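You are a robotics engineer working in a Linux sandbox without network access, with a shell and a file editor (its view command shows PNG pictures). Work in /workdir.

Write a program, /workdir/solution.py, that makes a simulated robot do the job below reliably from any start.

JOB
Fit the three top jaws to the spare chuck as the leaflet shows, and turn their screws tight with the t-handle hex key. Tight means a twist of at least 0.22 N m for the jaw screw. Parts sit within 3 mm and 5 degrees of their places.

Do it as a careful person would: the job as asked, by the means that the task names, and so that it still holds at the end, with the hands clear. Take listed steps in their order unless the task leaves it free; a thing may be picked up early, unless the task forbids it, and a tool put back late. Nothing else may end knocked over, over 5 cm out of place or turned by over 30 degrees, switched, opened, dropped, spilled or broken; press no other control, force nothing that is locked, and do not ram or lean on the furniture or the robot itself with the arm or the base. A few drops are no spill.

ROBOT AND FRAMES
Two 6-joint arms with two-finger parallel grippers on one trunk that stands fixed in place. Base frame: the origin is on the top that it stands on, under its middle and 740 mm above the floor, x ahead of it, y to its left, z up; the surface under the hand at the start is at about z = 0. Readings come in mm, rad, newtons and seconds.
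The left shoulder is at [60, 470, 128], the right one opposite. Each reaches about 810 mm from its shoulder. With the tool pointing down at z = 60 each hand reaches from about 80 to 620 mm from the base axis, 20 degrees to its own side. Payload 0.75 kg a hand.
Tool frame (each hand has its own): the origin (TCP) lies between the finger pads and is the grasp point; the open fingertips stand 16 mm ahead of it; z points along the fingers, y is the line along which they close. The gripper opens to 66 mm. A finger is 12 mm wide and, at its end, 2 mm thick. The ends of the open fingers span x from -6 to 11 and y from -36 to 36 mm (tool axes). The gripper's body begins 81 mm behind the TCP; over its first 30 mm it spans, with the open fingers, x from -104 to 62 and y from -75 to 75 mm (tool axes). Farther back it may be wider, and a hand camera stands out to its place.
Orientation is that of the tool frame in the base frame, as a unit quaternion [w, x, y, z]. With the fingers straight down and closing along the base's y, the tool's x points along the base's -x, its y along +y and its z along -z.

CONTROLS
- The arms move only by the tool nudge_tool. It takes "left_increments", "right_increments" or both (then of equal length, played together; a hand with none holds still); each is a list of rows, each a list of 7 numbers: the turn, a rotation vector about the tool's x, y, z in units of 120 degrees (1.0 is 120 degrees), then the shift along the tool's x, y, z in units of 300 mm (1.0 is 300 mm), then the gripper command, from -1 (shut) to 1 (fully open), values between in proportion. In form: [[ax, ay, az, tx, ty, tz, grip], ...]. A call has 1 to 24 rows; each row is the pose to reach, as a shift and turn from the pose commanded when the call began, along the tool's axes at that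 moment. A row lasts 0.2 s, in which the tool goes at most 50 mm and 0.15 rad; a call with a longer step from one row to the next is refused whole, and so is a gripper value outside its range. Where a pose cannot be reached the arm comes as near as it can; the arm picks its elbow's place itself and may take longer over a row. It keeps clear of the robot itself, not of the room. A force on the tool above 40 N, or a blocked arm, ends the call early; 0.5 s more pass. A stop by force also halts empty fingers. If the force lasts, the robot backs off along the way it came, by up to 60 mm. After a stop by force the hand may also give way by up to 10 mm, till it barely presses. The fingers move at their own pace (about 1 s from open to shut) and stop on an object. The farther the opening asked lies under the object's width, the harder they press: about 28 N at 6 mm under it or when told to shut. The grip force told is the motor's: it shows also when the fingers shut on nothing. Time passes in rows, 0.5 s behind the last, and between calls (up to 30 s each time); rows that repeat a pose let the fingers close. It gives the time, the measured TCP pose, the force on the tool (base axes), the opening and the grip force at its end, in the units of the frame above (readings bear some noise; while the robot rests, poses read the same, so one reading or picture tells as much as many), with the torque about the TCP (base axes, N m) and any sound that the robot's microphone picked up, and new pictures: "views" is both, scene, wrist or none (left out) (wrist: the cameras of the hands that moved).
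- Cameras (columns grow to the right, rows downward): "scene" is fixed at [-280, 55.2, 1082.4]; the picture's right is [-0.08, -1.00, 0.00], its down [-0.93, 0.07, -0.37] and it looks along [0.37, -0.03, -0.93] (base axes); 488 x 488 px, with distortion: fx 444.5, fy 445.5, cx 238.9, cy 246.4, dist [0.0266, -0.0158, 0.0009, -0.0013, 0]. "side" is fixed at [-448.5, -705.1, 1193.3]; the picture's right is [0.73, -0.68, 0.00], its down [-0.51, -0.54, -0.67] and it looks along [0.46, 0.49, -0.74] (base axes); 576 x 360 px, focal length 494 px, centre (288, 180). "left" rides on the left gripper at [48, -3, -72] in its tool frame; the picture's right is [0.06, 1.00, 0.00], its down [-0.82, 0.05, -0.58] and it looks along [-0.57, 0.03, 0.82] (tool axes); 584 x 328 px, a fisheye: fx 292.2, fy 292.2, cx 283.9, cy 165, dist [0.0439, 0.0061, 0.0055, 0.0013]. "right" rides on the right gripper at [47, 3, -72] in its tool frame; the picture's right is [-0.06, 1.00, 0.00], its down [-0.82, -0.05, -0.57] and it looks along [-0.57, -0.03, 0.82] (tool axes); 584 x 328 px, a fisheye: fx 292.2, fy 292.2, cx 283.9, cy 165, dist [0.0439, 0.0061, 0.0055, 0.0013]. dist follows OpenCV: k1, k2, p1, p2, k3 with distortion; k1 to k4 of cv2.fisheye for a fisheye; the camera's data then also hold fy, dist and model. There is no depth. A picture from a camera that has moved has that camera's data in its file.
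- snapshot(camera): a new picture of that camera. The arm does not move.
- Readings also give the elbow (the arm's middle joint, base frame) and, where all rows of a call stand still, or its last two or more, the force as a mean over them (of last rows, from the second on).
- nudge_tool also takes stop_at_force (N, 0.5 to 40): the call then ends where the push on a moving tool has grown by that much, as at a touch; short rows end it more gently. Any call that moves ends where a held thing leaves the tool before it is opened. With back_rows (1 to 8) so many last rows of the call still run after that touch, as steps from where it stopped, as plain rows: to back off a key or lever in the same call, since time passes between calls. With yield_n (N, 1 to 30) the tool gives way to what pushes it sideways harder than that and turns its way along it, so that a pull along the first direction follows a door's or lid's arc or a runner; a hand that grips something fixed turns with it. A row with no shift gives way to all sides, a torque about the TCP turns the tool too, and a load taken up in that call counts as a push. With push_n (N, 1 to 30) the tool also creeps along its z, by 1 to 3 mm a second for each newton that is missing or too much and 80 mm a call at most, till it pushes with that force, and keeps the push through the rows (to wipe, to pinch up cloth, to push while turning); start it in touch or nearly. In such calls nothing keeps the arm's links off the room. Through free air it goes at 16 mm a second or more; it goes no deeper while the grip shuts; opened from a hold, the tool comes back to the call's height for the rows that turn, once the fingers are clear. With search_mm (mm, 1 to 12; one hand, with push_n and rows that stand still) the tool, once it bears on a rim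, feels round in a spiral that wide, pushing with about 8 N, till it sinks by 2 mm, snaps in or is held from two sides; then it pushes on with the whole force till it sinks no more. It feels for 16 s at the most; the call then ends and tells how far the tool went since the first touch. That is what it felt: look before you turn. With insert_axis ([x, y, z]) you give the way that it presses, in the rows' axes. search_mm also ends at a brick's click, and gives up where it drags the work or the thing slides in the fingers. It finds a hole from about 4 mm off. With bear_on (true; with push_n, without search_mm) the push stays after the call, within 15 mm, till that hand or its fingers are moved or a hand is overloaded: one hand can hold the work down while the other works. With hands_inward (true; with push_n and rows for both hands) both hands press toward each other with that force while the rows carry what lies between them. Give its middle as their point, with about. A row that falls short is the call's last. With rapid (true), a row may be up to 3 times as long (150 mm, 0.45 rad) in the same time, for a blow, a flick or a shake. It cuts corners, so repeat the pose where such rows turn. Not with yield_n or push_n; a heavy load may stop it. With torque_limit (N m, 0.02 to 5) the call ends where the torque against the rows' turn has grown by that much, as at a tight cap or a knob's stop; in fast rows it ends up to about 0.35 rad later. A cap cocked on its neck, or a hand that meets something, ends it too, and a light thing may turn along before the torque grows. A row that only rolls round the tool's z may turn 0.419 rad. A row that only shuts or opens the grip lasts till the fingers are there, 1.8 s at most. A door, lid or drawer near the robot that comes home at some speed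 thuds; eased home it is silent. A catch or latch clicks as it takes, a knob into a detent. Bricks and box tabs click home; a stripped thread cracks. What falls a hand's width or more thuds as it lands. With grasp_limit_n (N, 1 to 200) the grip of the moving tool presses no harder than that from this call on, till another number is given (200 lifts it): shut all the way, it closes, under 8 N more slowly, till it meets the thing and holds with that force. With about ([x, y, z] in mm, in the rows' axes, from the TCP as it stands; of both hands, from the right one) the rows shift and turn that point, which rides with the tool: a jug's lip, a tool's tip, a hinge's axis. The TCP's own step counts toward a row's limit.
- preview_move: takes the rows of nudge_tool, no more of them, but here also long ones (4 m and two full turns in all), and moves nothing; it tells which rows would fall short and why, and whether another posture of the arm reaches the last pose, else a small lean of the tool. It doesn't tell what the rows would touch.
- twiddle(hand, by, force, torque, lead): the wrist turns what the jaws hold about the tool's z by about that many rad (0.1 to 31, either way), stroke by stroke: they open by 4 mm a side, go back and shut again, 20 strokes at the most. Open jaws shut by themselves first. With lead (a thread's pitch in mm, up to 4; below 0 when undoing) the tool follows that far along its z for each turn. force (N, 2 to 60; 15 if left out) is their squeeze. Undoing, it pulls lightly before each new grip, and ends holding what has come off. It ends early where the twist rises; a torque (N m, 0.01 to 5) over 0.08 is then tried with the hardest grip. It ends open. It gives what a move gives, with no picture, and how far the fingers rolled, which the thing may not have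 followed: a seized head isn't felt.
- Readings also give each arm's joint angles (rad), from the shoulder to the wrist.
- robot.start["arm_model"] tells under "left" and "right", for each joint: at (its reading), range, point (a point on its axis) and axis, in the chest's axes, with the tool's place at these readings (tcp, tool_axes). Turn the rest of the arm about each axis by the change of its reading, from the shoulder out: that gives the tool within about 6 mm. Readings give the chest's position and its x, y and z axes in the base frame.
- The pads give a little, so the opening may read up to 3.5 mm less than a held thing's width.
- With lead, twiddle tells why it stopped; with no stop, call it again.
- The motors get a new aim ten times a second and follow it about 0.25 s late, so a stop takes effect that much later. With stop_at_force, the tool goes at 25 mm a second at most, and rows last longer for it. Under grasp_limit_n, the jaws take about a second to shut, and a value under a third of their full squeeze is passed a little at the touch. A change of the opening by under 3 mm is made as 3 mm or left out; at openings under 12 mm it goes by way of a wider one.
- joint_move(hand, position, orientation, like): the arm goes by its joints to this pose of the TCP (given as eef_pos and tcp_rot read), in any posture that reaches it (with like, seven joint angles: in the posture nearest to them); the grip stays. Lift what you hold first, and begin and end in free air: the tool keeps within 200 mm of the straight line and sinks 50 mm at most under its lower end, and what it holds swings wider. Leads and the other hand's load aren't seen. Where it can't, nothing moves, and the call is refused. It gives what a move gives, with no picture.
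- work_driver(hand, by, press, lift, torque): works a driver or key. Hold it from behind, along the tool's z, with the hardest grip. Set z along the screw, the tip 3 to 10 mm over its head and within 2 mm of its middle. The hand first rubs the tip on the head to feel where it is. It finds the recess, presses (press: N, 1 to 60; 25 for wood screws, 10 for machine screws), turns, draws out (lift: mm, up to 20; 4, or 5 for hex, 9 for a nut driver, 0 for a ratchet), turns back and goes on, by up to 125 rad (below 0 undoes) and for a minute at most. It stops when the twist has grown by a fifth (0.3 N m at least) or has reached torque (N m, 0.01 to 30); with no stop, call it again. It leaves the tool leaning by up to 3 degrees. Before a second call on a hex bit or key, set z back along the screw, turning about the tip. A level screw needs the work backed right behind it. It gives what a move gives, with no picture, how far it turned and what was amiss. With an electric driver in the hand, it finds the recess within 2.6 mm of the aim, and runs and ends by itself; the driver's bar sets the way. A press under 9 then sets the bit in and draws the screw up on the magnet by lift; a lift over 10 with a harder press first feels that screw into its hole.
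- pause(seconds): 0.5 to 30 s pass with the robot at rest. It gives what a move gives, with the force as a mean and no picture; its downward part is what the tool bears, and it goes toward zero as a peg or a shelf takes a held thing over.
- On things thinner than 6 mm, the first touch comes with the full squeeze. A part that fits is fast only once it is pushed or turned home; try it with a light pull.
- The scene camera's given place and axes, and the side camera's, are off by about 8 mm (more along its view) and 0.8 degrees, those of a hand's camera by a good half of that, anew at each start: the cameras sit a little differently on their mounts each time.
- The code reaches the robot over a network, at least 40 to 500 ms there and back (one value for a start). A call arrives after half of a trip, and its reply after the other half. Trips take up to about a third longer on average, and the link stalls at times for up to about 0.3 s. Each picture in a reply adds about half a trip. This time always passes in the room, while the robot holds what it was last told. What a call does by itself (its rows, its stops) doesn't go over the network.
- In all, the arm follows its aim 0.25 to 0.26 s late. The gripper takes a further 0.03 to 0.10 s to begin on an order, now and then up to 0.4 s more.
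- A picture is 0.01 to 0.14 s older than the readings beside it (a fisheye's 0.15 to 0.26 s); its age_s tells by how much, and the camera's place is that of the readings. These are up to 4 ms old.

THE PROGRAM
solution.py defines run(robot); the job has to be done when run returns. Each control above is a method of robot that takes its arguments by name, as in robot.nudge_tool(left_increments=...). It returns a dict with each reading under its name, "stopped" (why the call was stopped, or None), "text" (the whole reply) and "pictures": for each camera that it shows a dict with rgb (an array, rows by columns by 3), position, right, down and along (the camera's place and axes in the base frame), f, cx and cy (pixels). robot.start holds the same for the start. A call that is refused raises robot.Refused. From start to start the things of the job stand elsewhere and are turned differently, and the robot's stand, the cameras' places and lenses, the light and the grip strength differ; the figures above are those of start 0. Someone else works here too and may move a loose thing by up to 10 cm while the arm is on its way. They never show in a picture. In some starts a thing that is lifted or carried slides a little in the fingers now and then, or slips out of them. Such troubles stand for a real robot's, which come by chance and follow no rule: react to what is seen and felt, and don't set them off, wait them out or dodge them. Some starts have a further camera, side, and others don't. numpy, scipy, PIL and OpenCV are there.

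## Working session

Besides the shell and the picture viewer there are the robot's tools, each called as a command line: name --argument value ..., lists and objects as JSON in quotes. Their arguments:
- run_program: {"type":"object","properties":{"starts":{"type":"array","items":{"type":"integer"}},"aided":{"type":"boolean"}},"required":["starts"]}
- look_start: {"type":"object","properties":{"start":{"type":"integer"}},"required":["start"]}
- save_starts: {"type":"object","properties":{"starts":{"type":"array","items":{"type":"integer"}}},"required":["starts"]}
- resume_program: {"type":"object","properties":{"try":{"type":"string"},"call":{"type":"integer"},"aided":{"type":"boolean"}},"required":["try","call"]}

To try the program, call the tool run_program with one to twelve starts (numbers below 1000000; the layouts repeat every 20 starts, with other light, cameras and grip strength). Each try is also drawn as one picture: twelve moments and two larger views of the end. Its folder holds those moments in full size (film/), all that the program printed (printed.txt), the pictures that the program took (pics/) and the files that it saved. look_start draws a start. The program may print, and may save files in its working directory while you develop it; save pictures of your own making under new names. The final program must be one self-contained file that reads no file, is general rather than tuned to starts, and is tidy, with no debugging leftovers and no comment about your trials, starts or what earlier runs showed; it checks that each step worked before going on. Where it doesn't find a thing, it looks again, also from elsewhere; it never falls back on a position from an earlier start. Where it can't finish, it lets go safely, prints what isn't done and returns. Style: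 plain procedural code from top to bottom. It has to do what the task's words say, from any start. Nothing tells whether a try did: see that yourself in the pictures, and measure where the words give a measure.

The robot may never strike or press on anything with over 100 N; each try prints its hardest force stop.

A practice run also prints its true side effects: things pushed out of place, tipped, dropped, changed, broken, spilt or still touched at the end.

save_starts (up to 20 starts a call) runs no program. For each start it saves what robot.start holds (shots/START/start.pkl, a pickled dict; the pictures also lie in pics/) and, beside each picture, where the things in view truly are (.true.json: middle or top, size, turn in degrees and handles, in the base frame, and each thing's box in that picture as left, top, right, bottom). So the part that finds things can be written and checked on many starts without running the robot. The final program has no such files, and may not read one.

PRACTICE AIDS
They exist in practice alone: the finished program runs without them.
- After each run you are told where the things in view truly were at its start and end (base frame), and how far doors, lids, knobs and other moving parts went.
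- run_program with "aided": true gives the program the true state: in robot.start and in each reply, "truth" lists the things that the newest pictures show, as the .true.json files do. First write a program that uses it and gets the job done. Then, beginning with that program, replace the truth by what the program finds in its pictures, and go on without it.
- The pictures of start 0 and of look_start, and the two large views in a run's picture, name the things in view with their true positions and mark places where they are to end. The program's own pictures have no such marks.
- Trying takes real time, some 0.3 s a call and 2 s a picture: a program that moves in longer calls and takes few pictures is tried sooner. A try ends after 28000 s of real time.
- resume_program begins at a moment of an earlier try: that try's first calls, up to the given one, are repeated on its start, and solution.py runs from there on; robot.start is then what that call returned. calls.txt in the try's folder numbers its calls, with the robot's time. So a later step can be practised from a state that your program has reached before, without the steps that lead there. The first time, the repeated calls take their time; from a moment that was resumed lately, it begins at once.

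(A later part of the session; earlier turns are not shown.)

```bash
cd /workdir && cat src/1_geometry.py src/2_models.py src/3_vision.py
```

```text
"""Fits the three top jaws to the chuck: T-nuts, jaws, screws, then the hex key.

Lengths are in mm and poses are 4 x 4 matrices. Things are found by laying edge models over the
pictures of the hand cameras.
"""
import cv2
import numpy as np
from scipy.optimize import least_squares
from scipy.spatial import ConvexHull
from scipy.spatial.transform import Rotation


class Failed(Exception):
    """A step that could not be done."""


class Lost(Exception):
    """What a hand held, or was about to take, is gone. The argument names the hand."""


# ------------------------------------------------------------------ poses

def frame(R=np.eye(3), p=(0, 0, 0)):
    T = np.eye(4)
    T[:3, :3], T[:3, 3] = R, p
    return T


def shift(x=0, y=0, z=0):
    return frame(p=(x, y, z))


def turn(axis, degrees):
    c, s = np.cos(np.radians(degrees)), np.sin(np.radians(degrees))
    i, j = {"x": (1, 2), "y": (2, 0), "z": (0, 1)}[axis]
    T = np.eye(4)
    T[i, i], T[i, j], T[j, i], T[j, j] = c, -s, s, c
    return T


def inv(T):
    return frame(T[:3, :3].T, -T[:3, :3].T @ T[:3, 3])


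def apply(T, points):
    return np.asarray(points, float) @ T[:3, :3].T + T[:3, 3]


def exp(v):
    """The pose of a rotation vector (rad) and a shift."""
    return frame(Rotation.from_rotvec(v[:3]).as_matrix(), v[3:])


def log(T):
    return np.r_[Rotation.from_matrix(T[:3, :3]).as_rotvec(), T[:3, 3]]


def unit(v):
    return v / (np.linalg.norm(v, axis=-1, keepdims=True) + 1e-12)


def yaw_of(T):
    return np.degrees(np.arctan2(T[1, 0], T[0, 0]))


def lean_of(T):
    return np.degrees(np.arccos(np.clip(T[2, 2], -1, 1)))


def level(T):
    """The same place and heading, standing upright."""
    return shift(*T[:3, 3]) @ turn("z", yaw_of(T))


def apart(A, B):
    return np.linalg.norm(A[:2, 3] - B[:2, 3])


def down(tilt=0):
    """A tool that points down, with its camera toward +x and its body leaning that way by tilt degrees."""
    return turn("y", tilt) @ turn("x", 180)


# ------------------------------------------------------------------ shapes
# A shape has convex solids (rows of bounding planes), samples of its sharp edges (point, direction) and
# round bodies (clouds of points), which show only their outline.

def hull(points):
    return np.unique(np.round(ConvexHull(np.array(points, float)).equations, 6), axis=0)


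def prism(plan, z0, z1):
    return hull([(x, y, z) for x, y in plan for z in (z0, z1)])


def box(x0, x1, y0, y1, z0, z1):
    return prism([(x0, y0), (x1, y0), (x1, y1), (x0, y1)], z0, z1)


def drum(radius, z0, z1):
    return prism(ring(radius, 0, 20)[:, :2], z0, z1)


def cylinder(radius, z0, z1):
    return np.vstack([ring(radius, z, 32)[:, :3] for z in (z0, z1)])


def line(a, b, count):
    a, b = np.array(a, float), np.array(b, float)
    s = (np.arange(count)[:, None] + 1) / (count + 1)
    return np.hstack([a + s * (b - a), np.tile(unit(b - a), (count, 1))])


def ring(radius, z, count, x=0, y=0, first=0, last=360):
    a = np.radians(first + (np.arange(count) + 0.5) * (last - first) / count)
    c, s, o = np.cos(a), np.sin(a), np.zeros(count)
    return np.column_stack([x + radius * c, y + radius * s, o + z, -s, c, o])


def both_sides(edges):
    return edges + [e * [1, -1, 1, 1, -1, 1] for e in edges]


def shape(solids, edges, rounds=()):
    return {"solids": list(solids), "edges": np.vstack([np.zeros((0, 6)), *edges]), "rounds": list(rounds)}


def placed(model, T):
    e = model["edges"]
    return shape([s @ inv(T) for s in model["solids"]], [np.hstack([apply(T, e[:, :3]), e[:, 3:] @ T[:3, :3].T])],
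                 [apply(T, cloud) for cloud in model["rounds"]])


def joined(*models):
    return shape([s for m in models for s in m["solids"]], [m["edges"] for m in models],
                 [cloud for m in models for cloud in m["rounds"]])


def points_of(model):
    return np.vstack([model["edges"][:, :3], *model["rounds"]])


def outline(cloud, eye):
    """Edge samples along the outline that a convex body shows to the eye."""
    sight = cloud - eye
    axis = unit(sight.mean(0))
    flat = sight @ np.linalg.svd(axis[None])[2][1:].T / (sight @ axis)[:, None]
    corners = ConvexHull(flat).vertices
    corners = np.r_[corners, corners[0]]
    length = np.r_[0, np.cumsum(np.linalg.norm(np.diff(flat[corners], axis=0), axis=1))]
    at = np.linspace(0, length[-1], 60, endpoint=False)
    k = np.searchsorted(length, at, side="right") - 1
    a, b = cloud[corners[k]], cloud[corners[k + 1]]
    return np.hstack([a + (b - a) * ((at - length[k]) / (length[k + 1] - length[k]))[:, None], unit(b - a)])


def hidden(points, eye, solids, grow=-0.05):
    """Which points have one of the solids between them and the eye."""
    out = np.zeros(len(points), bool)
    for planes in solids:
        start = points @ planes[:, :3].T + planes[:, 3] - grow
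        rate = (eye - points) @ planes[:, :3].T
        t = -start / np.where(np.abs(rate) < 1e-9, 1e-9, rate)
        out |= np.where(rate < 0, t, 0).max(1).clip(0) < np.where(rate > -1e-9, t, 1).min(1).clip(None, 1)
    return out


def gap(points, solids):
    """About the least distance between the points and the solids."""
    return min([(points @ s[:, :3].T + s[:, 3]).max(1).min() for s in solids], default=np.inf)


def finger_shape(width):
    """The two fingers in the tool's frame."""
    h = width / 2
    tip = [(8.3, h - 0.1, 13.8), (-1.5, h - 0.1, 13.7), (8.3, h + 2, 13.8), (-1.5, h + 2, 13.7)]
    blade = tip + [(x, h + y, -40) for x in (19, -21.3) for y in (4, 25.2)]
    root = [(x, h + y, z) for x, z in ((20, -30), (29, -41), (29, -66), (-27, -66), (-21, -33)) for y in (3, 27)]
    edges = [line(tip[0], tip[1], 6), line(tip[2], (18.95, h + 25.24, -40), 40)[:30],
             line(tip[1], (-21.27, h + 5.37, -40), 40)[:36]]
    return shape([hull(np.array(p) * [1, side, 1]) for p in (blade, root) for side in (1, -1)], both_sides(edges))


def chuck_shape():
    """Origin: on the axis, level with the tops of the master jaws. One of them lies along +x."""
    w, neck, foot, inner, end, mouth = 15, 6.5, 9.2, 24.1, 53.8, 82.9
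    face, lip, floor, bottom = -7.8, -7.3, -15.4, -21.8
    sector = [(20, 15.2), *ring(80.5, 0, 14, first=7.3, last=112.7)[:, :2], (3.2, 24.9)]
    solids = [box(inner, end, -w, w, bottom, 0), box(end, mouth, -w, w, bottom, floor),
              box(36.3, 43.8, -w, w, -1, 2.7), prism(sector, -60, face)]
    for side in (1, -1):
        solids += [box(end, mouth, side * neck, side * w, lip, 0), box(end, mouth, side * foot, side * w, floor, -7)]
    edges = both_sides([
        line((inner, w, 0), (36.3, w, 0), 4), line((43.8, w, 0), (mouth, w, 0), 18),
        line((36.3, w, 2.7), (43.8, w, 2.7), 3), line((inner, w + 0.1, face), (77, w + 0.1, face), 22),
        line((end, neck, 0), (mouth, neck, 0), 14), line((mouth, neck, 0), (mouth, w, 0), 4),
        line((mouth, w, bottom), (mouth, w, 0), 9), line((mouth, neck, lip), (mouth, neck, 0), 3),
        line((mouth, foot, lip), (mouth, foot, floor), 3)])
    for x, y, z, count in ((inner, w, 0, 10), (end, neck, 0, 6), (mouth, w, bottom, 12), (mouth, foot, floor, 8),
                           (36.3, w, 2.7, 8), (43.8, w, 2.7, 8)):
        edges.append(line((x, -y, z), (x, y, z), count))
    edges += [ring(8.6, face, 24, 30, 51.96), ring(80.55, face, 40, first=13, last=107),
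              ring(82.25, face - 2.3, 40, first=13, last=107), ring(23, face, 6, first=43, last=77)]
    chuck = joined(*[placed(shape(solids, edges), turn("z", a)) for a in (0, 120, 240)])
    return shape(chuck["solids"] + [drum(82, -80, -22)], [chuck["edges"]])


def nut_shape():
    """Origin: the middle of the underside."""
    half, foot, neck, shoulder, top = 15, 8.3, 5.75, 7, 18.3
    edges = [line((-half, y, z), (half, y, z), 14)
             for y, z in ((neck, top), (neck, shoulder), (foot, shoulder), (foot, 0))]
    for x in (-half, half):
        edges += [line((x, neck, shoulder), (x, neck, top), 5), line((x, foot, 0), (x, foot, shoulder), 3),
                  line((x, neck, shoulder), (x, foot, shoulder), 1), line((x, 0, top), (x, neck, top), 4),
                  line((x, 0, 0), (x, foot, 0), 5)]
    solids = [box(-half, half, -foot, foot, 0, shoulder), box(-half, half, -neck, neck, 0, top)]
    return shape(solids, both_sides(edges) + [ring(4.72, top, 20), ring(4.72, 0, 20)])


def jaw_shape():
    """Origin: the middle of the underside. The nose points to -x."""
    nose, corner, step, back, w, tip, low, high = -31.5, -21.6, -5.85, 31.5, 14.9, 4.9, 27.8, 39.8
    plan = [(nose, -tip), (corner, -w), (step, -w), (step, w), (corner, w), (nose, tip)]
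    edges = [line(*e) for e in (
        ((nose, tip, high), (corner, w, high), 7), ((corner, w, high), (step, w, high), 8),
        ((step, 0, high), (step, w, high), 6), ((nose, 0, high), (nose, tip, high), 3),
        ((step, w, low), (back, w, low), 16), ((back, 0, low), (back, w, low), 7),
        ((step, 0, low), (step, w, low), 5), ((step, w, low), (step, w, high), 4),
        ((back, w, 0), (back, w, low), 8), ((corner, w, 0), (corner, w, high), 8),
        ((nose, tip, 0), (nose, tip, high), 8), ((-9, w, 0), (back, w, 0), 8),
        ((nose, tip, 0), (corner, w, 0), 4), ((nose, 0, 0), (nose, tip, 0), 2), ((back, 6.5, 0), (back, w, 0), 3),
        ((-17.9, w, 3.3), (-9, w, 3.3), 4), ((back, 0, 3.3), (back, 6.5, 3.3), 3))]
    solids = [prism(plan, 0, high), box(step - 1, back, -w, w, 0, low)]
    return shape(solids, both_sides(edges) + [ring(9.2, low, 24, 15.1)])


def screw_shapes():
    """The head alone and the whole screw. Origin: the tip."""
    head = shape([drum(7.9, 20, 29.9)], [ring(7.9, 30, 24), ring(4.3, 30, 12)], [cylinder(8, 20, 30)])
    return head, joined(head, shape([drum(4.7, 0, 21)], [], [cylinder(4.8, 0, 20.5)]))


def key_shape():
    """Origin: the tip. The handle lies along x."""
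    size, fillet = np.array([41.7, 8.8, 10.9]), np.array([5.6, 5.1, 5.1])
    ball = unit(np.array([p for p in np.ndindex(4, 4, 4) if any(p)], float))
    corners = 2 * np.array(list(np.ndindex(2, 2, 2))) - 1
    handle = np.vstack([c * (size - fillet + fillet * ball) for c in corners]) + [0, 0, 91]
    core = np.vstack([c * (size - 0.1 - fillet * (1 - np.eye(3))) for c in corners]) + [0, 0, 91]
    return shape([hull(core), drum(3.8, 0, 81)], [], [handle, cylinder(3.9, 0, 81)])


def laid(model, across, angle):
    """The model's pose when it is turned so and lies on the table, with its middle over the origin."""
    T = turn("y", angle) @ turn("z", across)
    points = apply(T, points_of(model))
    return shift(*-(points.min(0) + points.max(0))[:2] / 2, -points[:, 2].min()) @ T


CHUCK, NUT, JAW, KEY = chuck_shape(), nut_shape(), jaw_shape(), key_shape()
KEY_AND_TIP = joined(KEY, shape([], [], [cylinder(3.9, 0, 5)]))
SCREW_HEAD, SCREW = screw_shapes()
MODELS = {"nut": NUT, "jaw": JAW, "screw": SCREW, "key": KEY}
RESTS = {kind: [laid(MODELS[kind], *way) for way in ways] for kind, ways in (
    ("nut", [(0, 0), (90, 102.7), (0, 90), (0, 180)]),
    ("jaw", [(0, 0), (90, 90), (90, -90), (0, 90), (0, -90), (0, 162.2)]),
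    ("screw", [(0, 81), (0, 180)]))}
CHUCK_HEIGHT, FACE_HEIGHT, PLATE_HEIGHT, RACK_HEIGHT = 78.3, 70.5, 12, 25.7
NUT_SEAT = shift(68.8, 0, -15.4) @ turn("z", 180)
JAW_SEAT = shift(53.6, 0, 0)
HOLE = shift(68.7)
SEATS = {"nut": NUT_SEAT, "jaw": JAW_SEAT, "screw": HOLE @ shift(z=2)}
JAWED_CHUCK = joined(CHUCK, *[placed(JAW, turn("z", a) @ JAW_SEAT) for a in (0, 120, 240)])


# ------------------------------------------------------------------ pictures
# A view is a hand camera's picture together with the arm's state when it was taken.

def project(view, P):
    """Pixels of points that are given in the fisheye camera's frame."""
    k = view["dist"]
    r = np.hypot(P[..., 0], P[..., 1]) + 1e-9
    a = np.arctan2(r, P[..., 2])
    b = a * a
    s = a * (1 + b * (k[0] + b * (k[1] + b * (k[2] + b * k[3])))) / r
    return np.stack([view["f"] * P[..., 0] * s + view["cx"], view["fy"] * P[..., 1] * s + view["cy"]], -1)


def rays(view, pixels):
    """Unit rays through the pixels, in the camera's frame."""
    K = np.array([[view["f"], 0, view["cx"]], [0, view["fy"], view["cy"]], [0, 0, 1.0]])
    xy = cv2.fisheye.undistortPoints(np.asarray(pixels, float).reshape(-1, 1, 2), K, np.asarray(view["dist"], float))
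    return unit(np.column_stack([xy.reshape(-1, 2), np.ones(len(xy))]))


def sample(image, pixels):
    xy = np.asarray(pixels, np.float32)
    out = cv2.remap(image, xy.reshape(len(xy), -1, 2), None, cv2.INTER_LINEAR, borderMode=cv2.BORDER_REPLICATE)
    return out.reshape(xy.shape[:-1] + image.shape[2:])


def in_sight(view, P):
    """Which points of the camera's frame show in the picture, clear of the fingers and what they hold."""
    rows, columns = view["rgb"].shape[:2]
    uv = project(view, P)
    ok = (P[:, 2] > 5) & (uv > 3).all(1) & (uv < [columns - 4, rows - 4]).all(1)
    ok[ok] = ~hidden(P[ok], np.zeros(3), view["blocked"], 0.6)
    return ok


def behind(view, things):
    """The view, with what lies behind these (model, pose) pairs left out."""
    solids = [s @ inv(inv(view["camera"]) @ T) for model, T in things for s in model["solids"]]
    return dict(view, blocked=view["blocked"] + solids)


def visible_edges(view, model, T):
    """Point, pixel and normal of the edge samples that show. T: the model in the camera's frame."""
    eye = inv(T)[:3, 3]
    e = np.vstack([model["edges"], *[outline(cloud, eye) for cloud in model["rounds"]]])
    P = apply(T, e[:, :3])
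    uv = project(view, P)
    along = project(view, P + 0.2 * e[:, 3:] @ T[:3, :3].T) - uv
    i = np.flatnonzero(in_sight(view, P) & (np.linalg.norm(along, axis=1) * P[:, 2] > 0.05 * view["f"]))
    i = i[~hidden(e[i, :3], eye, model["solids"])]
    return e[i, :3], uv[i], unit(along[i]) @ [[0, 1], [-1, 0]]


def find_steps(view, uv, normal, reach):
    """The offset along each normal to the likeliest step in colour, and how clear that step is."""
    s = np.arange(-np.ceil(reach) - 1, np.ceil(reach) + 1.1, 0.5)
    tangent = normal @ [[0, 1], [-1, 0]]
    grid = (uv[:, None, None] + s[None, :, None, None] * normal[:, None, None]
            + np.arange(-2, 3)[None, None, :, None] * tangent[:, None, None])
    profile = sample(view["smooth"], grid).mean(2)
    slope = np.linalg.norm(profile[:, 2:] - profile[:, :-2], axis=2)
    left, mid, right = slope[:, :-2], slope[:, 1:-1], slope[:, 2:]
    clear = np.clip(mid / (7 + 0.07 * np.linalg.norm(profile[:, 2:-2], axis=2)), 0, 4)
    score = np.where((mid >= left) & (mid > right), np.sqrt(clear), 0) * np.exp(-(s[2:-2] / reach) ** 2)
    r, k = np.arange(len(uv)), score.argmax(1)
    bend = np.minimum(left[r, k] - 2 * mid[r, k] + right[r, k], -1e-6)
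    offset = s[2:-2][k] + 0.25 * np.clip((left[r, k] - right[r, k]) / bend, -1, 1)
    return offset, np.where(score[r, k] > 0, np.clip(clear[r, k] - 0.25, 0, 1), 0)


def crowded(uv, normal):
    """Which samples have another edge running close beside them."""
    d = uv[None] - uv[:, None]
    across = np.abs((d * normal[:, None]).sum(2))
    near = ((d * d).sum(2) < 36) & (across > 0.7) & (across < 3)
    return (near & (np.abs(normal @ normal.T) > 0.9)).any(1)


def fit(view, model, T, prior, spread, reaches=(5, 4, 3, 2, 2)):
    """Draws the model's edges onto the picture's. Poses are in the camera's frame.

    spread: how far the model may lie from the prior, in degrees and mm of its own axes.
    Gives the pose, the share of the visible edges that were found, and the pose's information matrix.
    """
    pull = np.diag(1 / np.r_[np.radians(spread[:3]), spread[3:]] ** 2)
    nudges = [exp(d) for d in np.eye(6) * 1e-4]
    for reach in reaches:
        P, uv, normal = visible_edges(view, model, T)
        if len(P) < 12:
            return T, 0.0, pull
        offset, clear = find_steps(view, uv, normal, reach)
        weight = clear * np.where(crowded(uv, normal), 0.2, 1)
        target = uv + offset[:, None] * normal
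        for _ in range(3):
            now = project(view, apply(T, P))
            error = ((target - now) * normal).sum(1)
            J = np.column_stack([((project(view, apply(T @ d, P)) - now) * normal).sum(1) / 1e-4 for d in nudges])
            w = weight / (1 + (error / (0.3 * reach)) ** 2) ** 2
            H = J.T @ (w[:, None] * J) + pull
            T = T @ exp(np.linalg.solve(H, J.T @ (w * error) + pull @ log(inv(T) @ prior)))
    return T, float(np.sum(np.minimum(2 * clear, 1) * (np.abs(error) < 1.0)) / (len(P) + 5)), H


def edge_maps(image, border):
    """How clear an edge is at each pixel, for eight directions of its normal."""
    image = cv2.GaussianBlur(image, (0, 0), 0.8)
    gx, gy = cv2.Sobel(image, -1, 1, 0, scale=0.125), cv2.Sobel(image, -1, 0, 1, scale=0.125)
    floor = 4 + 0.03 * np.linalg.norm(image, axis=2)
    xx, xy, yy = (gx * gx).sum(2), (gx * gy).sum(2), (gy * gy).sum(2)
    total = xx + yy + 1e-6
    maps = []
    for a in np.arange(8) * np.pi / 8:
        c, s = np.cos(a), np.sin(a)
        part = ((xx * c * c + 2 * xy * c * s + yy * s * s) / total) ** 3
        maps.append(cv2.GaussianBlur((part * total / (total + floor ** 2)).astype(np.float32), (0, 0), 1.0))
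    return np.pad(maps, ((0, 0), (border, border), (border, border)))


def direction_index(normal):
    return np.round(np.arctan2(normal[:, 1], normal[:, 0]) * 8 / np.pi).astype(int) % 8


def slide(view, model, poses, pixels):
    """Of the poses, each slid over the picture by up to so many pixels, the ones that lie best on edges."""
    if "maps" not in view:
        view["maps"] = edge_maps(view["smooth"], 64)
    found = []
    for T in poses:
        P, uv, normal = visible_edges(view, model, T)
        if len(P) < 12:
            continue
        total = sum(view["maps"][d, v - pixels:v + pixels + 1, u - pixels:u + pixels + 1]
                    for d, (u, v) in zip(direction_index(normal), np.round(uv).astype(int) + 64)) / (len(P) + 10)
        v, u = np.unravel_index(total.argmax(), total.shape)
        a, b = rays(view, [uv.mean(0), uv.mean(0) + [u - pixels, v - pixels]])
        distance = np.linalg.norm(apply(T, P).mean(0))
        found.append((total[v, u], frame(p=(b - a) * distance) @ T))
    return [T for _, T in sorted(found, key=lambda item: -item[0])[:2]]


def locate(view, model, guess, spread, pixels=0, variants=(np.eye(4),)):
    """Finds a model near a guess of its pose in the base frame. Gives what fit gives, in the base frame."""
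    prior = inv(view["camera"]) @ guess
    starts = [prior @ V for V in variants]
    if pixels:
        starts = slide(view, model, starts, pixels)
    fits = [fit(view, model, T, prior @ turn("z", yaw_of(inv(prior) @ T) if spread[2] > 45 else 0), spread)
            for T in starts or [prior]]
    T, share, H = max(fits, key=lambda item: item[1])
    return view["camera"] @ T, share, H


def find_rings(view, z, radius, count, cell=1.0):
    """The places on the level z that look most like a circle of this radius."""
    eye = view["camera"][:3, 3]
    reach = 1.5 * (eye[2] - z)
    cell = max(cell, reach / 300)
    x, y = np.meshgrid(np.arange(-reach, reach, cell) + eye[0], np.arange(-reach, reach, cell) + eye[1])
    P = apply(inv(view["camera"]), np.stack([x, y, np.full_like(x, z)], -1))
    coarse = P[::3, ::3]
    seen = in_sight(view, coarse.reshape(-1, 3)).reshape(coarse.shape[:2]).astype(np.uint8)
    seen = cv2.resize(cv2.erode(seen, np.ones((3, 3))), x.shape[::-1], interpolation=cv2.INTER_NEAREST)
    border = int(radius / cell) + 2
    maps = edge_maps(sample(view["smooth"], project(view, P)), border) * np.pad(seen, border)
    points = ring(radius / cell, 0, 32)[:, :2]
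    total = sum(maps[d, v:v + len(x), u:u + len(x)]
                for d, (u, v) in zip(direction_index(points), np.round(points).astype(int) + border)) / 32
    total = total.astype(np.float32)
    peaks = np.argwhere((total == cv2.dilate(total, np.ones((2 * border + 1,) * 2))) & (total > 0.1))
    return [np.array([x[v, u], y[v, u], z]) for v, u in sorted(peaks, key=lambda p: -total[p[0], p[1]])[:count]]


def colours(view, T, points):
    """The colours at points of a thing whose pose is T."""
    return sample(view["smooth"], project(view, apply(inv(view["camera"]) @ T, points))) + 1
```

```bash
cd /workdir && cat src/6_handling.py src/7_fitting.py src/8_screws.py
```

```text
# ------------------------------------------------------------------ moving among things

ROBOT = [drum(56, 0, 45), drum(32, 0, 120)] + [solid @ inv(shift(*place[:2])) for place in SHOULDER.values()
                                               for solid in (drum(112, 0, 20), drum(90, 0, 175))]


def hand_points(opening):
    """Points all over the hand, in the tool's frame."""
    h = opening / 2
    points = [(x, side * y, 13.8 - 53.8 * s) for s in np.linspace(0, 1, 12) for side in (1, -1)
              for x in (8.3 + 10.7 * s, 3.4 - 4.5 * s, -1.5 - 19.8 * s) for y in (h + 4 * s, h + 2 + 23.2 * s)]
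    for bounds in (((-29, 29), (-h - 27, h + 27), (-66, -38)), ((-25, 25), (-76, 76), (-105, -66)),
                   ((20, 62), (-12, 12), (-90, -62)), ((-104, -25), (-24, 24), (-145, -85)),
                   ((-35, 35), (-35, 35), (-235, -105))):
        grid = np.meshgrid(*[np.linspace(a, b, int((b - a) / 16) + 2) for a, b in bounds])
        points += list(np.stack(grid, -1).reshape(-1, 3))
    return np.array(points)


def leaflet_solid(world):
    """The leaflet, made larger by what its place may be off."""
    corners = [(x, y, z) for y in (-230, 230) for x, z in ((-118, 0), (118, 0), (-20, 275), (20, 275))]
    return hull(corners) @ inv(world["leaflet"])


def furniture(world):
    masters = [box(20, 84, -16, 16, -22, 3) @ inv(slot["pose"]) for slot in world["slots"]]
    chuck = [solid @ inv(shift(*world["chuck"][:2, 3]))
             for solid in (drum(84, 0, FACE_HEIGHT - 2), box(-96, 96, -96, 96, 0, PLATE_HEIGHT - 1))]
    return ROBOT + world["stands"] + masters + chuck + [leaflet_solid(world)]


def parts_around(world, but=None):
    things = [(model, T) for kind, model in MODELS.items() for T in world[kind] if T is not but]
    things += [(MODELS[kind], slot["pose"] @ SEATS[kind]) for slot in world["slots"] for kind in SEATS if slot[kind]]
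    return [solid @ inv(T) for model, T in things for solid in model["solids"]]


def room(poses, opening, solids):
    """How far the hand keeps from the solids in these poses."""
    points = hand_points(opening)
    return gap(np.vstack([apply(T, points) for T in poses]), solids)


def between(hand, A, B, count):
    a, b = joints(hand, A), joints(hand, B)
    return [forward(hand, a + (b - a) * (k + 1) / count) for k in range(count)]


def allowed(robot, hand, poses):
    """Whether the arm can pass through these poses, clear of the robot itself, with the fingers as they stand."""
    aims = [forward(hand, joints(hand, T) - ARMS[hand]["offset"]) for T in poses]
    try:
        return "every row is in reach" in robot.preview_move(**{hand + "_increments": rows(hand, aims)})["text"]
    except robot.Refused:
        return False


def route(robot, world, hand, T, then=()):
    """Waypoints up, over and down to T that keep clear of things, or None. then: poses that are to follow."""
    arm = ARMS[hand]
    height = max([210 if arm["held"] == "key" else 175] + [key[2, 3] + 130 for key in world["key"] if key[2, 3] > 50])
    up, over = (within_reach(hand, shift(z=max(0, height - X[2, 3])) @ X) for X in (pose(hand), T))
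    if not all(reachable(hand, X) for X in (over, T, *then)):
        return None
    hub = np.r_[0.8 * REST[hand][:2, 3], height + 20]
    for middle in ([], [frame(up[:3, :3], hub), frame(over[:3, :3], hub)]):
        stops = [up, *middle, over]
        path = [X for A, B in zip(stops, stops[1:]) for X in between(hand, A, B, 5)]
        least = min(10, room([up, over], 66, furniture(world)) - 2)
        if (all(reachable(hand, X) for X in middle) and room(path, 66, furniture(world)) > max(least, -5)
                and allowed(robot, hand, [up, *path, T, *then])):
            return stops + [T]
    return None


def travel(robot, world, hand, T):
    stops = route(robot, world, hand, T)
    if stops is None:
        return False
    if stops[0][2, 3] > pose(hand)[2, 3] + 3:
        glide(robot, hand, stops[0], step=15)
    if pose(hand)[2, 3] < stops[0][2, 3] - 25:
        return False
    if not ARMS[hand]["sure"]:
        renew_aim(robot, hand)
    for X in stops[1:-1]:
        swing(robot, hand, X)
    glide(robot, hand, T, step=12)
    return True


def rest(robot, world, hand):
    if apart(pose(hand), REST[hand]) > 30 and not travel(robot, world, hand, REST[hand]):
        raise Failed(f"the {hand} hand finds no way clear of the work")


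# ------------------------------------------------------------------ taking hold of things
# A grip is (cost, a turn that leaves the part looking the same, the tool's pose on the part so turned, its width there).

def opening_for(width, spare=16):
    return min(width + spare, 66)


def ready_fingers(robot, hand, opening):
    """Sets the empty fingers, so that previews count with this opening."""
    if abs(ARMS[hand]["width"] - opening) > 3:
        set_fingers(robot, hand, opening)
    ARMS[hand]["opening"] = opening


def grip_options(world, hand, T, grips, spare=16):
    """The grips that fit a part as it lies, each with a score for the room that it leaves the hand."""
    solids, options = furniture(world) + parts_around(world, but=T), []
    for cost, flip, grip, width in grips:
        line_in = [T @ flip @ grip @ shift(z=-d) for d in (55, 25, 0)]
        if lean_of(line_in[2]) > 136.5 and reachable(hand, line_in[2]):
            space = room(line_in, opening_for(width, spare), solids)
            if space > 1:
                options.append((min(space, 12) + 0.01 * min(space, 50) - cost, T, T @ flip, grip, width))
    return options


def choose_grip(robot, world, hand, options, spare):
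    """The best of the options that the arm can get to and lift from: (listed pose, pose, grip, width) or None."""
    for _, listed, T, grip, width in sorted(options, key=lambda item: -item[0])[:24]:
        ready_fingers(robot, hand, opening_for(width, spare))
        lifts = [within_reach(hand, shift(z=z) @ T @ grip) for z in (-4, 50, 100, 150)]
        if route(robot, world, hand, T @ grip @ shift(z=-55), lifts):
            return listed, T, grip, width
    return None


def load(hand):
    """Where the held thing is."""
    return pose(hand) @ ARMS[hand]["load"]


def see_load(view, spread=(0.7, 15, 0.7, 5, 0.5, 5)):
    """Measures how the held thing lies in the fingers, and adds it to what blocks the view.

    Gives the share of its edges that were found.
    """
    arm = ARMS[view["hand"]]
    model, guess, pads = MODELS[arm["held"]], view["tool"] @ arm["load"], inv(arm["load"]) @ shift(3.4, 0, 10)
    swung = [pads @ turn("y", a) @ inv(pads) @ shift(z=z) for a in range(-30, 31, 6) for z in (-3, 0, 3)]
    fits = [locate(view, model, guess, spread)]
    for enough, slides in ((0.7, [0]), (0.5, [8, 16, 24, 32])):
        if max(share for _, share, _ in fits) < enough:
            fits += [locate(view, model, shift(z=-mm) @ guess, spread, 20, swung) for mm in slides]
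    T, share, _ = max(fits, key=lambda item: item[1])
    if share > 0.5:
        arm["load"] = inv(view["tool"]) @ T
    view["blocked"] = behind(view, [(model, view["tool"] @ arm["load"])])["blocked"]
    return share


def has_slid(hand, before, mm, degrees):
    """Whether the held thing lies farther than that from how it lay before, as seen at the fingertips."""
    off = log(shift(-3.4, 0, -12) @ ARMS[hand]["load"] @ inv(before) @ shift(3.4, 0, 12))
    dp("  slid", off[3:], round(np.degrees(np.linalg.norm(off[:3]))))
    return np.linalg.norm(off[3:]) > mm or np.linalg.norm(off[:3]) > np.radians(degrees)


def grasp(robot, hand, kind, T, width):
    """Shuts the fingers on the thing whose pose is T. Gives whether they stop at its width."""
    ARMS[hand]["load"] = inv(pose(hand)) @ T
    if -3.7 < set_fingers(robot, hand, 0) - width < 1.5:
        ARMS[hand]["held"] = kind
    return ARMS[hand]["held"] is not None


def close_in(robot, hand, kind, T, grip):
    """Brings the open fingers round a part, looking at it anew on the way. Gives its pose, or None."""
    for distance, pixels in ((20, 40), (0, 12)):
        T = see_loose(look(robot, hand), kind, T, pixels)
        if T is None:
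            return None
        glide(robot, hand, T @ grip @ shift(z=-distance), step=6)
    seen = see_loose(look(robot, hand), kind, T, 6)
    dp("  close", seen is not None and P(inv(T) @ seen))
    if seen is not None and np.linalg.norm(seen[:3, 3] - T[:3, 3]) < 4:
        T = seen
    settle(robot, hand, T @ grip, tries=4)
    return T if np.linalg.norm(log(inv(pose(hand)) @ T @ grip)[3:]) < 4 else None


def pick(robot, world, hand, kind, choice):
    """Takes a loose part and lifts it. Gives whether it is seen in the fingers."""
    listed, part, grip, width = choice
    opening = ARMS[hand]["opening"]
    if not travel(robot, world, hand, part @ grip @ shift(z=-55)):
        return False
    world[kind] = [T for T in world[kind] if T is not listed]
    seen = close_in(robot, hand, kind, part, grip)
    if seen is not None:
        if grasp(robot, hand, kind, seen, width):
            glide(robot, hand, shift(z=25 if kind == "screw" else 12) @ pose(hand), step=4)
            if see_load(look(robot, hand)) > 0.5 and not has_slid(hand, inv(grip), 4, 14):
                return True
            glide(robot, hand, seen @ grip, step=4, free=False)
        set_fingers(robot, hand, opening)
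    glide(robot, hand, within_reach(hand, part @ grip @ shift(z=-80)))
    world["lost"].append(part[:2, 3])
    return False


def lower_into(robot, hand, place, above, needed, overtravel=3):
    """Lowers the held thing onto its place from so high above. Where it is held up, it tries again close by.

    Gives whether it got down to the needed height.
    """
    arm = ARMS[hand]
    for x, y in [(0, 0), (0, 0), *ring(0.9, 0, 4)[:, :2], *ring(1.8, 0, 7)[:, :2]]:
        settle(robot, hand, place @ shift(x, y, above) @ inv(arm["load"]), 0.8, arm["load"][:3, 3], 4)
        dp("lower from", P(inv(place) @ load(hand)))
        glide(robot, hand, place @ shift(x, y, -overtravel) @ inv(arm["load"]), step=1.5, free=False)
        dp("lower", P(inv(place) @ load(hand)))
        if (inv(place) @ load(hand))[2, 3] < needed:
            return True
        glide(robot, hand, place @ shift(x, y, above + 3) @ inv(arm["load"]), step=2)
        see_load(look(robot, hand))
    return False


# ------------------------------------------------------------------ parts that lie awkwardly or have fallen over

# Where each kind can be held to move it: (a pose whose y is the fingers' line, the width there, a cost).
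HOLDS = {"nut": [(shift(z=9) @ turn("z", 90), 30, 0)] + [(shift(x, 0, 15.5), 11.5, abs(x) / 3) for x in (0, -8, 8)],
         "jaw": [(shift(-2, 0, 19), 29.8, 0), (shift(-2, 0, 18) @ turn("z", 90), 63, 8)],
         "screw": [(shift(z=25), 15.6, 0), (shift(z=15) @ turn("x", 90), 30, 2), (shift(z=11), 9.6, 4)]}


def best_tilt(kind, in_hand):
    """The tool's tilt at which to let go of a held part, so that it comes to rest the best way up that it can.

    Gives a cost, that tilt and the lean at which the part will rest.
    """
    rests = [lean_of(T) for T in RESTS[kind]]
    leans = [(tilt, lean_of(down(tilt) @ in_hand)) for tilt in range(-38, 39, 2)]
    return min((abs(lean - rest) + 0.4 * abs(rest - rests[0]), tilt, rest) for tilt, lean in leans for rest in rests)


def moving_grips(kind, T):
    """Grips from above on a part as it lies. Those cost less by which it can be set down the right way up."""
    grips, floor = [], apply(T, points_of(MODELS[kind]))[:, 2].min()
    for place, width, cost in HOLDS[kind]:
        hold = T @ place
        if abs(hold[2, 1]) < 0.3:
            for heading in yaw_of(hold @ turn("z", 90)) + np.array([-90, 90]):
                for tilt in (0, 12, -12, 25, -25, 32, -32, 38, -38):
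                    tool = shift(*hold[:3, 3]) @ turn("z", heading) @ down(tilt) @ shift(-3.4, 0, -10.8)
                    low = apply(tool, [(-1.5, 0, 13.8), (8.3, 0, 13.8)])[:, 2].min()
                    grip = inv(T) @ shift(z=max(0, floor + 1.5 - low)) @ tool
                    missing = best_tilt(kind, inv(grip))[0]
                    grips.append((cost + 0.8 * max(missing - 15, 0) + 0.05 * abs(tilt), np.eye(4), grip, width))
    return grips


def put_down(robot, world, hand, grips=()):
    """Sets the held part on a free place of the table, where one of the grips will fit it."""
    arm, kind = ARMS[hand], ARMS[hand]["held"]
    _, tilt, lean = best_tilt(kind, arm["load"])
    points = apply(down(tilt) @ arm["load"], points_of(MODELS[kind]))
    tool = shift(*-points.mean(0)[:2], -points[:, 2].min()) @ down(tilt)
    resting = tool @ arm["load"] if lean > 1 else shift(z=-(tool @ arm["load"])[2, 3]) @ level(tool @ arm["load"])
    if lean > 1 and kind != "screw":
        grips = moving_grips(kind, resting)
    opening, solids = opening_for(arm["width"]), furniture(world) + parts_around(world)
    spots = [(x, y * np.sign(SHOULDER[hand][1]), 5) for x in range(60, 301, 20) for y in range(130, 421, 20)]
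    spots.sort(key=lambda p: 0.03 * np.hypot(p[0] - 170, abs(p[1]) - 240) - min(gap(np.array([p]), solids), 70))
    options = []
    for x, y, _ in spots[:16:3]:
        for heading in range(0, 360, 30):
            T = shift(x, y) @ turn("z", heading) @ tool
            space = room([T, T @ shift(z=-40)], opening, solids)
            if space > 4 and reachable(hand, T):
                later = [option[0] for option in grip_options(world, hand, T @ inv(tool) @ resting, grips)]
                options.append((min(space, 15) + max(later, default=-50), T))
    for _, T in sorted(options, key=lambda item: -item[0])[:24]:
        over = shift(z=20) @ T
        if route(robot, world, hand, over, [shift(z=-4) @ T]) and travel(robot, world, hand, over):
            dp("put down", P(T @ arm["load"]), tilt, lean)
            glide(robot, hand, shift(z=-1.5) @ T, step=3, free=False)
            set_fingers(robot, hand, opening)
            glide(robot, hand, T @ shift(z=-55))
            world["lost"].append((T @ arm["load"])[:2, 3])
            return
    raise Failed(f"there is no free place to put a {kind} down")


def hindrances(world, hand, kind, wanted):
    """What might be moved so that a part can be taken: the part itself, then those that are in the hand's way."""
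    grips, found = moving_grips(kind, wanted), [(kind, wanted)]
    count = len(grip_options(world, hand, wanted, grips))
    for other, T in [(other, T) for other in HOLDS for T in world[other]]:
        without = {**world, other: [X for X in world[other] if X is not T]}
        if len(grip_options(without, hand, wanted, grips)) > count:
            found.append((other, T))
    return found


def fetch(robot, world, hand, kind, grips):
    """Tries once to take a part by one of the grips. If none fits, it moves the part or what lies next to it instead.

    Gives whether the hand holds a part by one of the grips.
    """
    for spare in (16, 7):
        options = [option for T in world[kind] for option in grip_options(world, hand, T, grips, spare)]
        choice = choose_grip(robot, world, hand, options, spare)
        if choice:
            return pick(robot, world, hand, kind, choice)
        for other, T in [item for wanted in world[kind] for item in hindrances(world, hand, kind, wanted)]:
            choice = choose_grip(robot, world, hand, grip_options(world, hand, T, moving_grips(other, T), spare), spare)
            if choice:
                if pick(robot, world, hand, other, choice):
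                    put_down(robot, world, hand, grips if other == kind else ())
                return False
    world["lost"] += [T[:2, 3] for T in world[kind]]
    world[kind] = []
    return False


# ------------------------------------------------------------------ nuts and jaws

def on_chuck(world, slot):
    """What has been fitted so far, as (model, pose) pairs, when this slot is seen at this pose."""
    out = []
    for other in world["slots"]:
        T = slot @ turn("z", 120 * np.round((yaw_of(other["pose"]) - yaw_of(slot)) / 120))
        out += [(model, T @ seat) for name, model, seat in (("nut", NUT, NUT_SEAT), ("jaw", JAW, JAW_SEAT))
                if other[name]]
    return out


def see_slot(view, world, slot):
    """The slot's pose as this view has it, which is what counts for a hand in this posture."""
    T, share, _ = locate(behind(view, on_chuck(world, slot)), CHUCK, slot, (0.6, 0.6, 1.5, 4, 4, 2.5), 12)
    return T if share > 0.55 else slot


def nut_at(slot, depth, side=0, height=0, cant=0):
    """A nut whose lower left front corner lies so deep in the slot. Canted (0 to 1), that corner leads."""
    corner = shift(15, 8.3, 0)
    return (slot @ NUT_SEAT @ shift(depth - 29.1, side, height) @ corner @ turn("z", -7 * cant) @ turn("y", -10 * cant)
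            @ inv(corner))


def nut_corner(slot, T):
    """Depth, side and height of that corner for a nut whose pose is T."""
    return apply(inv(nut_at(slot, 0)) @ T, (15, 8.3, 0)) - (15, 8.3, 0)


def nut_grips(robot, world, slot):
    """Grips by the back of the neck, from either end, with which the hand can get to the slot.

    Those that leave little room to the robot's post cost more.
    """
    ready_fingers(robot, "left", opening_for(11.5))
    grips = []
    for cost, tilt, x in ((0, 33, -4), (0.5, 38, -4), (1, 27, -4), (2, 43, -3), (3, 40, -1), (4, 20, -4), (7, 10, -4)):
        grip = shift(x, 0, 10.7) @ down(tilt) @ shift(-8.3, 0, -13.8)
        for extra, depth in ((0, -12), (5, -6)):
            places = (25, 0, 32, 1), (depth, 0, 20, 1), (depth, 0, -2, 1), (16, 0, 0, 0)
            poses = [nut_at(slot, *place) @ grip for place in places]
            if room(poses, 24, [leaflet_solid(world)]) > 0 and route(robot, world, "left", poses[0], poses[1:]):
                grips += [(cost + extra, turn("z", flip), grip, 11.5) for flip in (0, 180)]
                break
    return grips


def start_nut(robot, world, slot):
    """Slides the held nut into the slot as far as the fingers allow. Gives the slot's pose, or None.

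    The leading corner goes into the open middle of the slot's mouth and is then drawn to its floor and wall.
    """
    hand, arm = "left", ARMS["left"]

    def tool(*place):
        return nut_at(slot, *place) @ inv(arm["load"])

    def corner():
        return nut_corner(slot, load(hand))

    if not travel(robot, world, hand, tool(25, 0, 32, 1)):
        return None
    taken = arm["load"]
    press = min(5, 5 * (apart(pose(hand), shift(*SHOULDER[hand])) / 480) ** 2)
    for attempt in range(7):
        view = look(robot, hand)
        if see_load(view) < 0.5 or has_slid(hand, taken, 4, 18):
            break
        slot = see_slot(view, world, slot)
        dp("corner", corner(), P(inv(arm["load"])), P(slot))
        if not allowed(robot, hand, [tool(-4, -2.5, 4.5, 1), tool(5, 0, -2, 1), tool(12, 0, 0, 0)]):
            break
        if attempt == 0:
            glide(robot, hand, tool(-5.5, -2.5, 22, 1))
        glide(robot, hand, tool(-5.5, -2.5, 4.5, 1), step=5)
        if attempt == 0:
            continue
        settle(robot, hand, tool(-3, -2.5, 4.5, 1), 1.8, apply(arm["load"], (15, 8.3, 0)))
        dp("  settled", corner())
        glide(robot, hand, tool(3.5, -2.5, 4.5, 1), step=1.5, free=False)
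        dp("  touch", corner())
        for extra in (0, 3):
            glide(robot, hand, tool(4.5, -2.5, -press - extra, 1), step=1.5, free=False)
            dp("  floor", corner())
            if corner()[2] < 1.8:
                break
        glide(robot, hand, tool(5, 5, 1 - press - extra, 1), step=1.5, free=False)
        dp("  drawn", corner())
        if corner()[2] < -2:
            press *= 0.6
        if np.abs(corner()[1:]).max() < 2.3:
            glide(robot, hand, tool(9, 3, -press / 2, 0.6), step=1.5, free=False)
            dp("  in", corner())
            glide(robot, hand, tool(17, 0, 0, 0), step=1.5, free=False)
            dp("  home", corner())
            if corner()[0] > 8.5 and np.abs(corner()[1:]).max() < 2.5:
                return slot
        glide(robot, hand, shift(*slot[:3, 0] * (corner()[0] + 5.5)) @ pose(hand), step=2)
    return None


def see_nut(view, slot):
    """How deep the nut lies in the slot, or None if it does not show there."""
    guess = nut_at(slot, 20)
    T, share, _ = locate(behind(view, [(CHUCK, slot)]), NUT, guess, (1.5, 3, 2, 20, 0.6, 0.5), 3,
                         [shift(x) for x in range(-12, 11, 2)])
    top = colours(view, T, [(x, y, 18.3) for x in (-12, -8, 8, 12) for y in (-3, 3)])
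    dp("see_nut", round(share, 2), nut_corner(slot, T), np.median(top, 0))
    return nut_corner(slot, T)[0] if share > 0.3 and np.median(top[:, 2] / top[:, 1]) < 0.8 else None


def push_nut_home(robot, world, slot):
    """Lets go of the nut and pushes it to the slot's end with the shut fingers."""
    hand, arm = "left", ARMS["left"]
    depth = nut_corner(slot, load(hand))[0]
    tilt = 180 - lean_of(inv(arm["load"])) - 8
    pusher = shift(-15 - 7.3 * np.tan(np.radians(tilt + 11.3)), 0, 11) @ down(tilt) @ shift(-8.3, 0, -13.8)
    set_fingers(robot, hand, 25)
    glide(robot, hand, nut_at(slot, depth - 4, 0, 2) @ pusher, step=3)
    settle(robot, hand, nut_at(slot, depth - 4) @ pusher, 1.7, tries=3)
    set_fingers(robot, hand, 0)
    for beyond in (6, 9, 11, 13):
        glide(robot, hand, nut_at(slot, 29.1 + beyond) @ pusher, step=2, free=False)
        dp("pushed", nut_corner(slot, pose(hand) @ inv(pusher)))
        glide(robot, hand, nut_at(slot, 24) @ pusher, step=3)
        view = look(robot, hand)
        slot = see_slot(view, world, slot)
        depth = see_nut(view, slot)
        if depth is not None and depth > 28.4:
            break
    glide(robot, hand, shift(z=45) @ pose(hand))
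    if depth is None:
        view = look(robot, hand)
        depth = see_nut(view, see_slot(view, world, slot))
    if depth is not None and depth < 28:
        raise Failed("a T-nut sticks in its slot")
    return depth is not None


def set_nut(robot, world, slot):
    seen = start_nut(robot, world, slot)
    return seen is not None and push_nut_home(robot, world, seen)


def jaw_grips(robot, world, slot):
    """Grips across the jaw, over its weight, with which the hand can get to its seat."""
    ready_fingers(robot, "left", opening_for(29.8))
    grips, solids = [], [leaflet_solid(world)] + parts_around(world)
    ways = (180, 10), (180, 20), (180, 0), (0, 10), (0, 0), (180, 28), (180, -10), (0, 20), (0, -10)
    for rank, (heading, tilt) in enumerate(ways):
        grip = shift(-2, 0, 21) @ turn("z", heading) @ down(tilt) @ shift(-2, 0, -2)
        poses = [slot @ shift(z=z) @ JAW_SEAT @ grip for z in (50, -2)]
        if room(poses, 44, solids) > 3 and route(robot, world, "left", poses[0], poses[1:]):
            grips.append((0.7 * rank, np.eye(4), grip, 29.8))
    return grips


def seated(slot, T):
    """Whether a jaw with this pose sits on the master jaw."""
    off = log(inv(slot @ JAW_SEAT) @ T)
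    return np.linalg.norm(off[:3]) < np.radians(4) and np.linalg.norm(off[3:5]) < 2 and off[5] < 2.2


def set_jaw(robot, world, slot):
    """Sets the held jaw on its master jaw. Gives whether it sits there."""
    hand, arm = "left", ARMS["left"]
    if not travel(robot, world, hand, slot @ shift(z=48) @ JAW_SEAT @ inv(arm["load"])):
        return False
    for height in (14, 7, None):
        view = look(robot, hand)
        if see_load(view) < 0.5:
            return False
        slot = see_slot(view, world, slot)
        dp("jaw at", P(inv(slot @ JAW_SEAT) @ load(hand)), P(slot), P(inv(arm["load"])))
        if height:
            glide(robot, hand, slot @ shift(z=height) @ JAW_SEAT @ inv(arm["load"]))
    for _ in range(3):
        if not lower_into(robot, hand, slot @ JAW_SEAT, 5.5, 1.3):
            return False
        view = look(robot, hand)
        see_load(view)
        slot = see_slot(view, world, slot)
        dp("jaw pressed", P(inv(slot @ JAW_SEAT) @ load(hand)))
        if seated(slot, load(hand)):
            break
        glide(robot, hand, shift(z=7) @ pose(hand), step=3)
    else:
        return False
    set_fingers(robot, hand, 44)
    glide(robot, hand, shift(z=30) @ pose(hand))
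    view = look(robot, hand)
    slot = see_slot(behind(view, [(JAW, slot @ JAW_SEAT)]), world, slot)
    T, share, _ = locate(view, JAW, slot @ JAW_SEAT, (4, 4, 4, 3, 3, 3), 10)
    dp("jaw sits", round(share, 2), P(inv(slot @ JAW_SEAT) @ T))
    glide(robot, hand, shift(z=20) @ pose(hand))
    if share > 0.45 and not seated(slot, T):
        world["jaw"].insert(0, T)
    return share > 0.45 and seated(slot, T)


# ------------------------------------------------------------------ screws

def see_jawed(view, slot):
    T, share, _ = locate(view, JAWED_CHUCK, slot, (0.6, 0.6, 1.5, 4, 4, 2.5), 12)
    dp("jawed", round(share, 2), P(T))
    return T if share > 0.5 else slot


def hole_of(slot):
    """The upright axis of a slot's screw, from the level of the master jaw's top."""
    return shift(*(slot @ HOLE)[:3, 3])


def screw_heading(robot, world, slot, grip):
    """The heading of a screw with which the right hand, in this grip, best gets it to its hole. Or None."""
    hand, solids, options = "right", furniture(world) + parts_around(world), []
    for heading in range(0, 360, 15):
        poses = [hole_of(slot) @ turn("z", heading) @ shift(z=z) @ grip for z in (45, 10)]
        if all(reachable(hand, T) for T in poses) and room(poses, 26, solids) > 1:
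            options.append((max(0, 60 - bend(hand, poses[0])) + 0.05 * abs(joints(hand, poses[0])[5]), heading, poses))
    for cost, heading, poses in sorted(options, key=lambda item: item[0])[:5]:
        if route(robot, world, hand, poses[0], poses[1:]):
            return heading, cost
    return None


def screw_grips(robot, world, slot):
    """Grips by the head, from all sides, with which the hand can bring a screw to its hole."""
    ready_fingers(robot, "right", opening_for(15.6))
    grips = []
    for tilt in range(-40, 41, 10):
        grip = shift(z=23.5 + 0.11 * abs(tilt)) @ down(tilt) @ shift(-3.4, 0, 0.075 * abs(tilt) - 13.8)
        found = screw_heading(robot, world, slot, grip)
        if found:
            grips += [(0.2 * (abs(tilt - 5) + found[1]) + 0.01 * abs(a - 210), turn("z", a), grip, 15.6)
                      for a in range(30, 390, 30)]
    return grips


def screw_stands(view, slot):
    """Whether a screw shows in the slot's hole, standing on the mouth of the nut's thread."""
    slot = see_jawed(view, slot)
    T, share, _ = locate(behind(view, [(JAWED_CHUCK, slot)]), SCREW_HEAD, hole_of(slot) @ shift(z=2),
                         (2, 2, 0.5, 1, 1, 4), 3, [shift(z=z) for z in (-3, 0, 3)])
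    dp("stands", round(share, 2), P(inv(hole_of(slot)) @ T))
    return share > 0.55 and 0 < (inv(hole_of(slot)) @ T)[2, 3] < 8


def set_screw(robot, world, slot):
    """Stands the held screw in the jaw's hole. Gives whether it is seen there."""
    hand, arm = "right", ARMS["right"]
    heading, _ = screw_heading(robot, world, slot, inv(arm["load"])) or (None, None)
    dp("heading", heading)
    if heading is None:
        return False

    def at(height):
        return hole_of(slot) @ turn("z", heading) @ shift(z=height)

    if not travel(robot, world, hand, at(45) @ inv(arm["load"])):
        return False
    for height in (31, 23):
        view = look(robot, hand)
        if see_load(view) < 0.5:
            return False
        slot = see_jawed(view, slot)
        dp("screw", P(inv(arm["load"])), P(inv(at(0)) @ load(hand)))
        settle(robot, hand, at(height) @ inv(arm["load"]), 1.0, arm["load"][:3, 3], 3)
    if not lower_into(robot, hand, at(7), 15, 4):
        return False
    set_fingers(robot, hand, 26)
    inward = -slot[:3, 0]
    for step in ((0, 0, 25), (0, 0, 20), 25 * inward):
        glide(robot, hand, within_reach(hand, shift(*step) @ pose(hand)))
        if screw_stands(look(robot, hand), slot):
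            return True
    return False


# ------------------------------------------------------------------ one part after the other

STEPS = {"nut": ("left", nut_grips, set_nut),
         "jaw": ("left", jaw_grips, set_jaw),
         "screw": ("right", screw_grips, set_screw)}


def fit_part(robot, world, slot, kind):
    """Fetches a part and fits it at this slot. One that will not go in is put down and taken anew."""
    hand, find_grips, set_part = STEPS[kind]
    rest(robot, world, OTHER[hand])
    for _ in range(15):
        try:
            wanted = {other: sum(not s[other] for s in world["slots"]) for other in STEPS if STEPS[other][0] == hand}
            survey(robot, world, hand, wanted if hand == "left" else dict(wanted, key=1))
            grips = find_grips(robot, world, slot["pose"])
            if fetch(robot, world, hand, kind, grips):
                if set_part(robot, world, slot["pose"]):
                    slot[kind] = True
                    return
                if ARMS[hand]["held"]:
                    put_down(robot, world, hand, grips)
                else:
                    world["lost"].append(pose(hand)[:2, 3])
        except Lost:
            dp("SLIPPED", P(pose(hand)))
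            world["lost"].append(pose(hand)[:2, 3])
    raise Failed(f"a {kind} could not be fitted")
```

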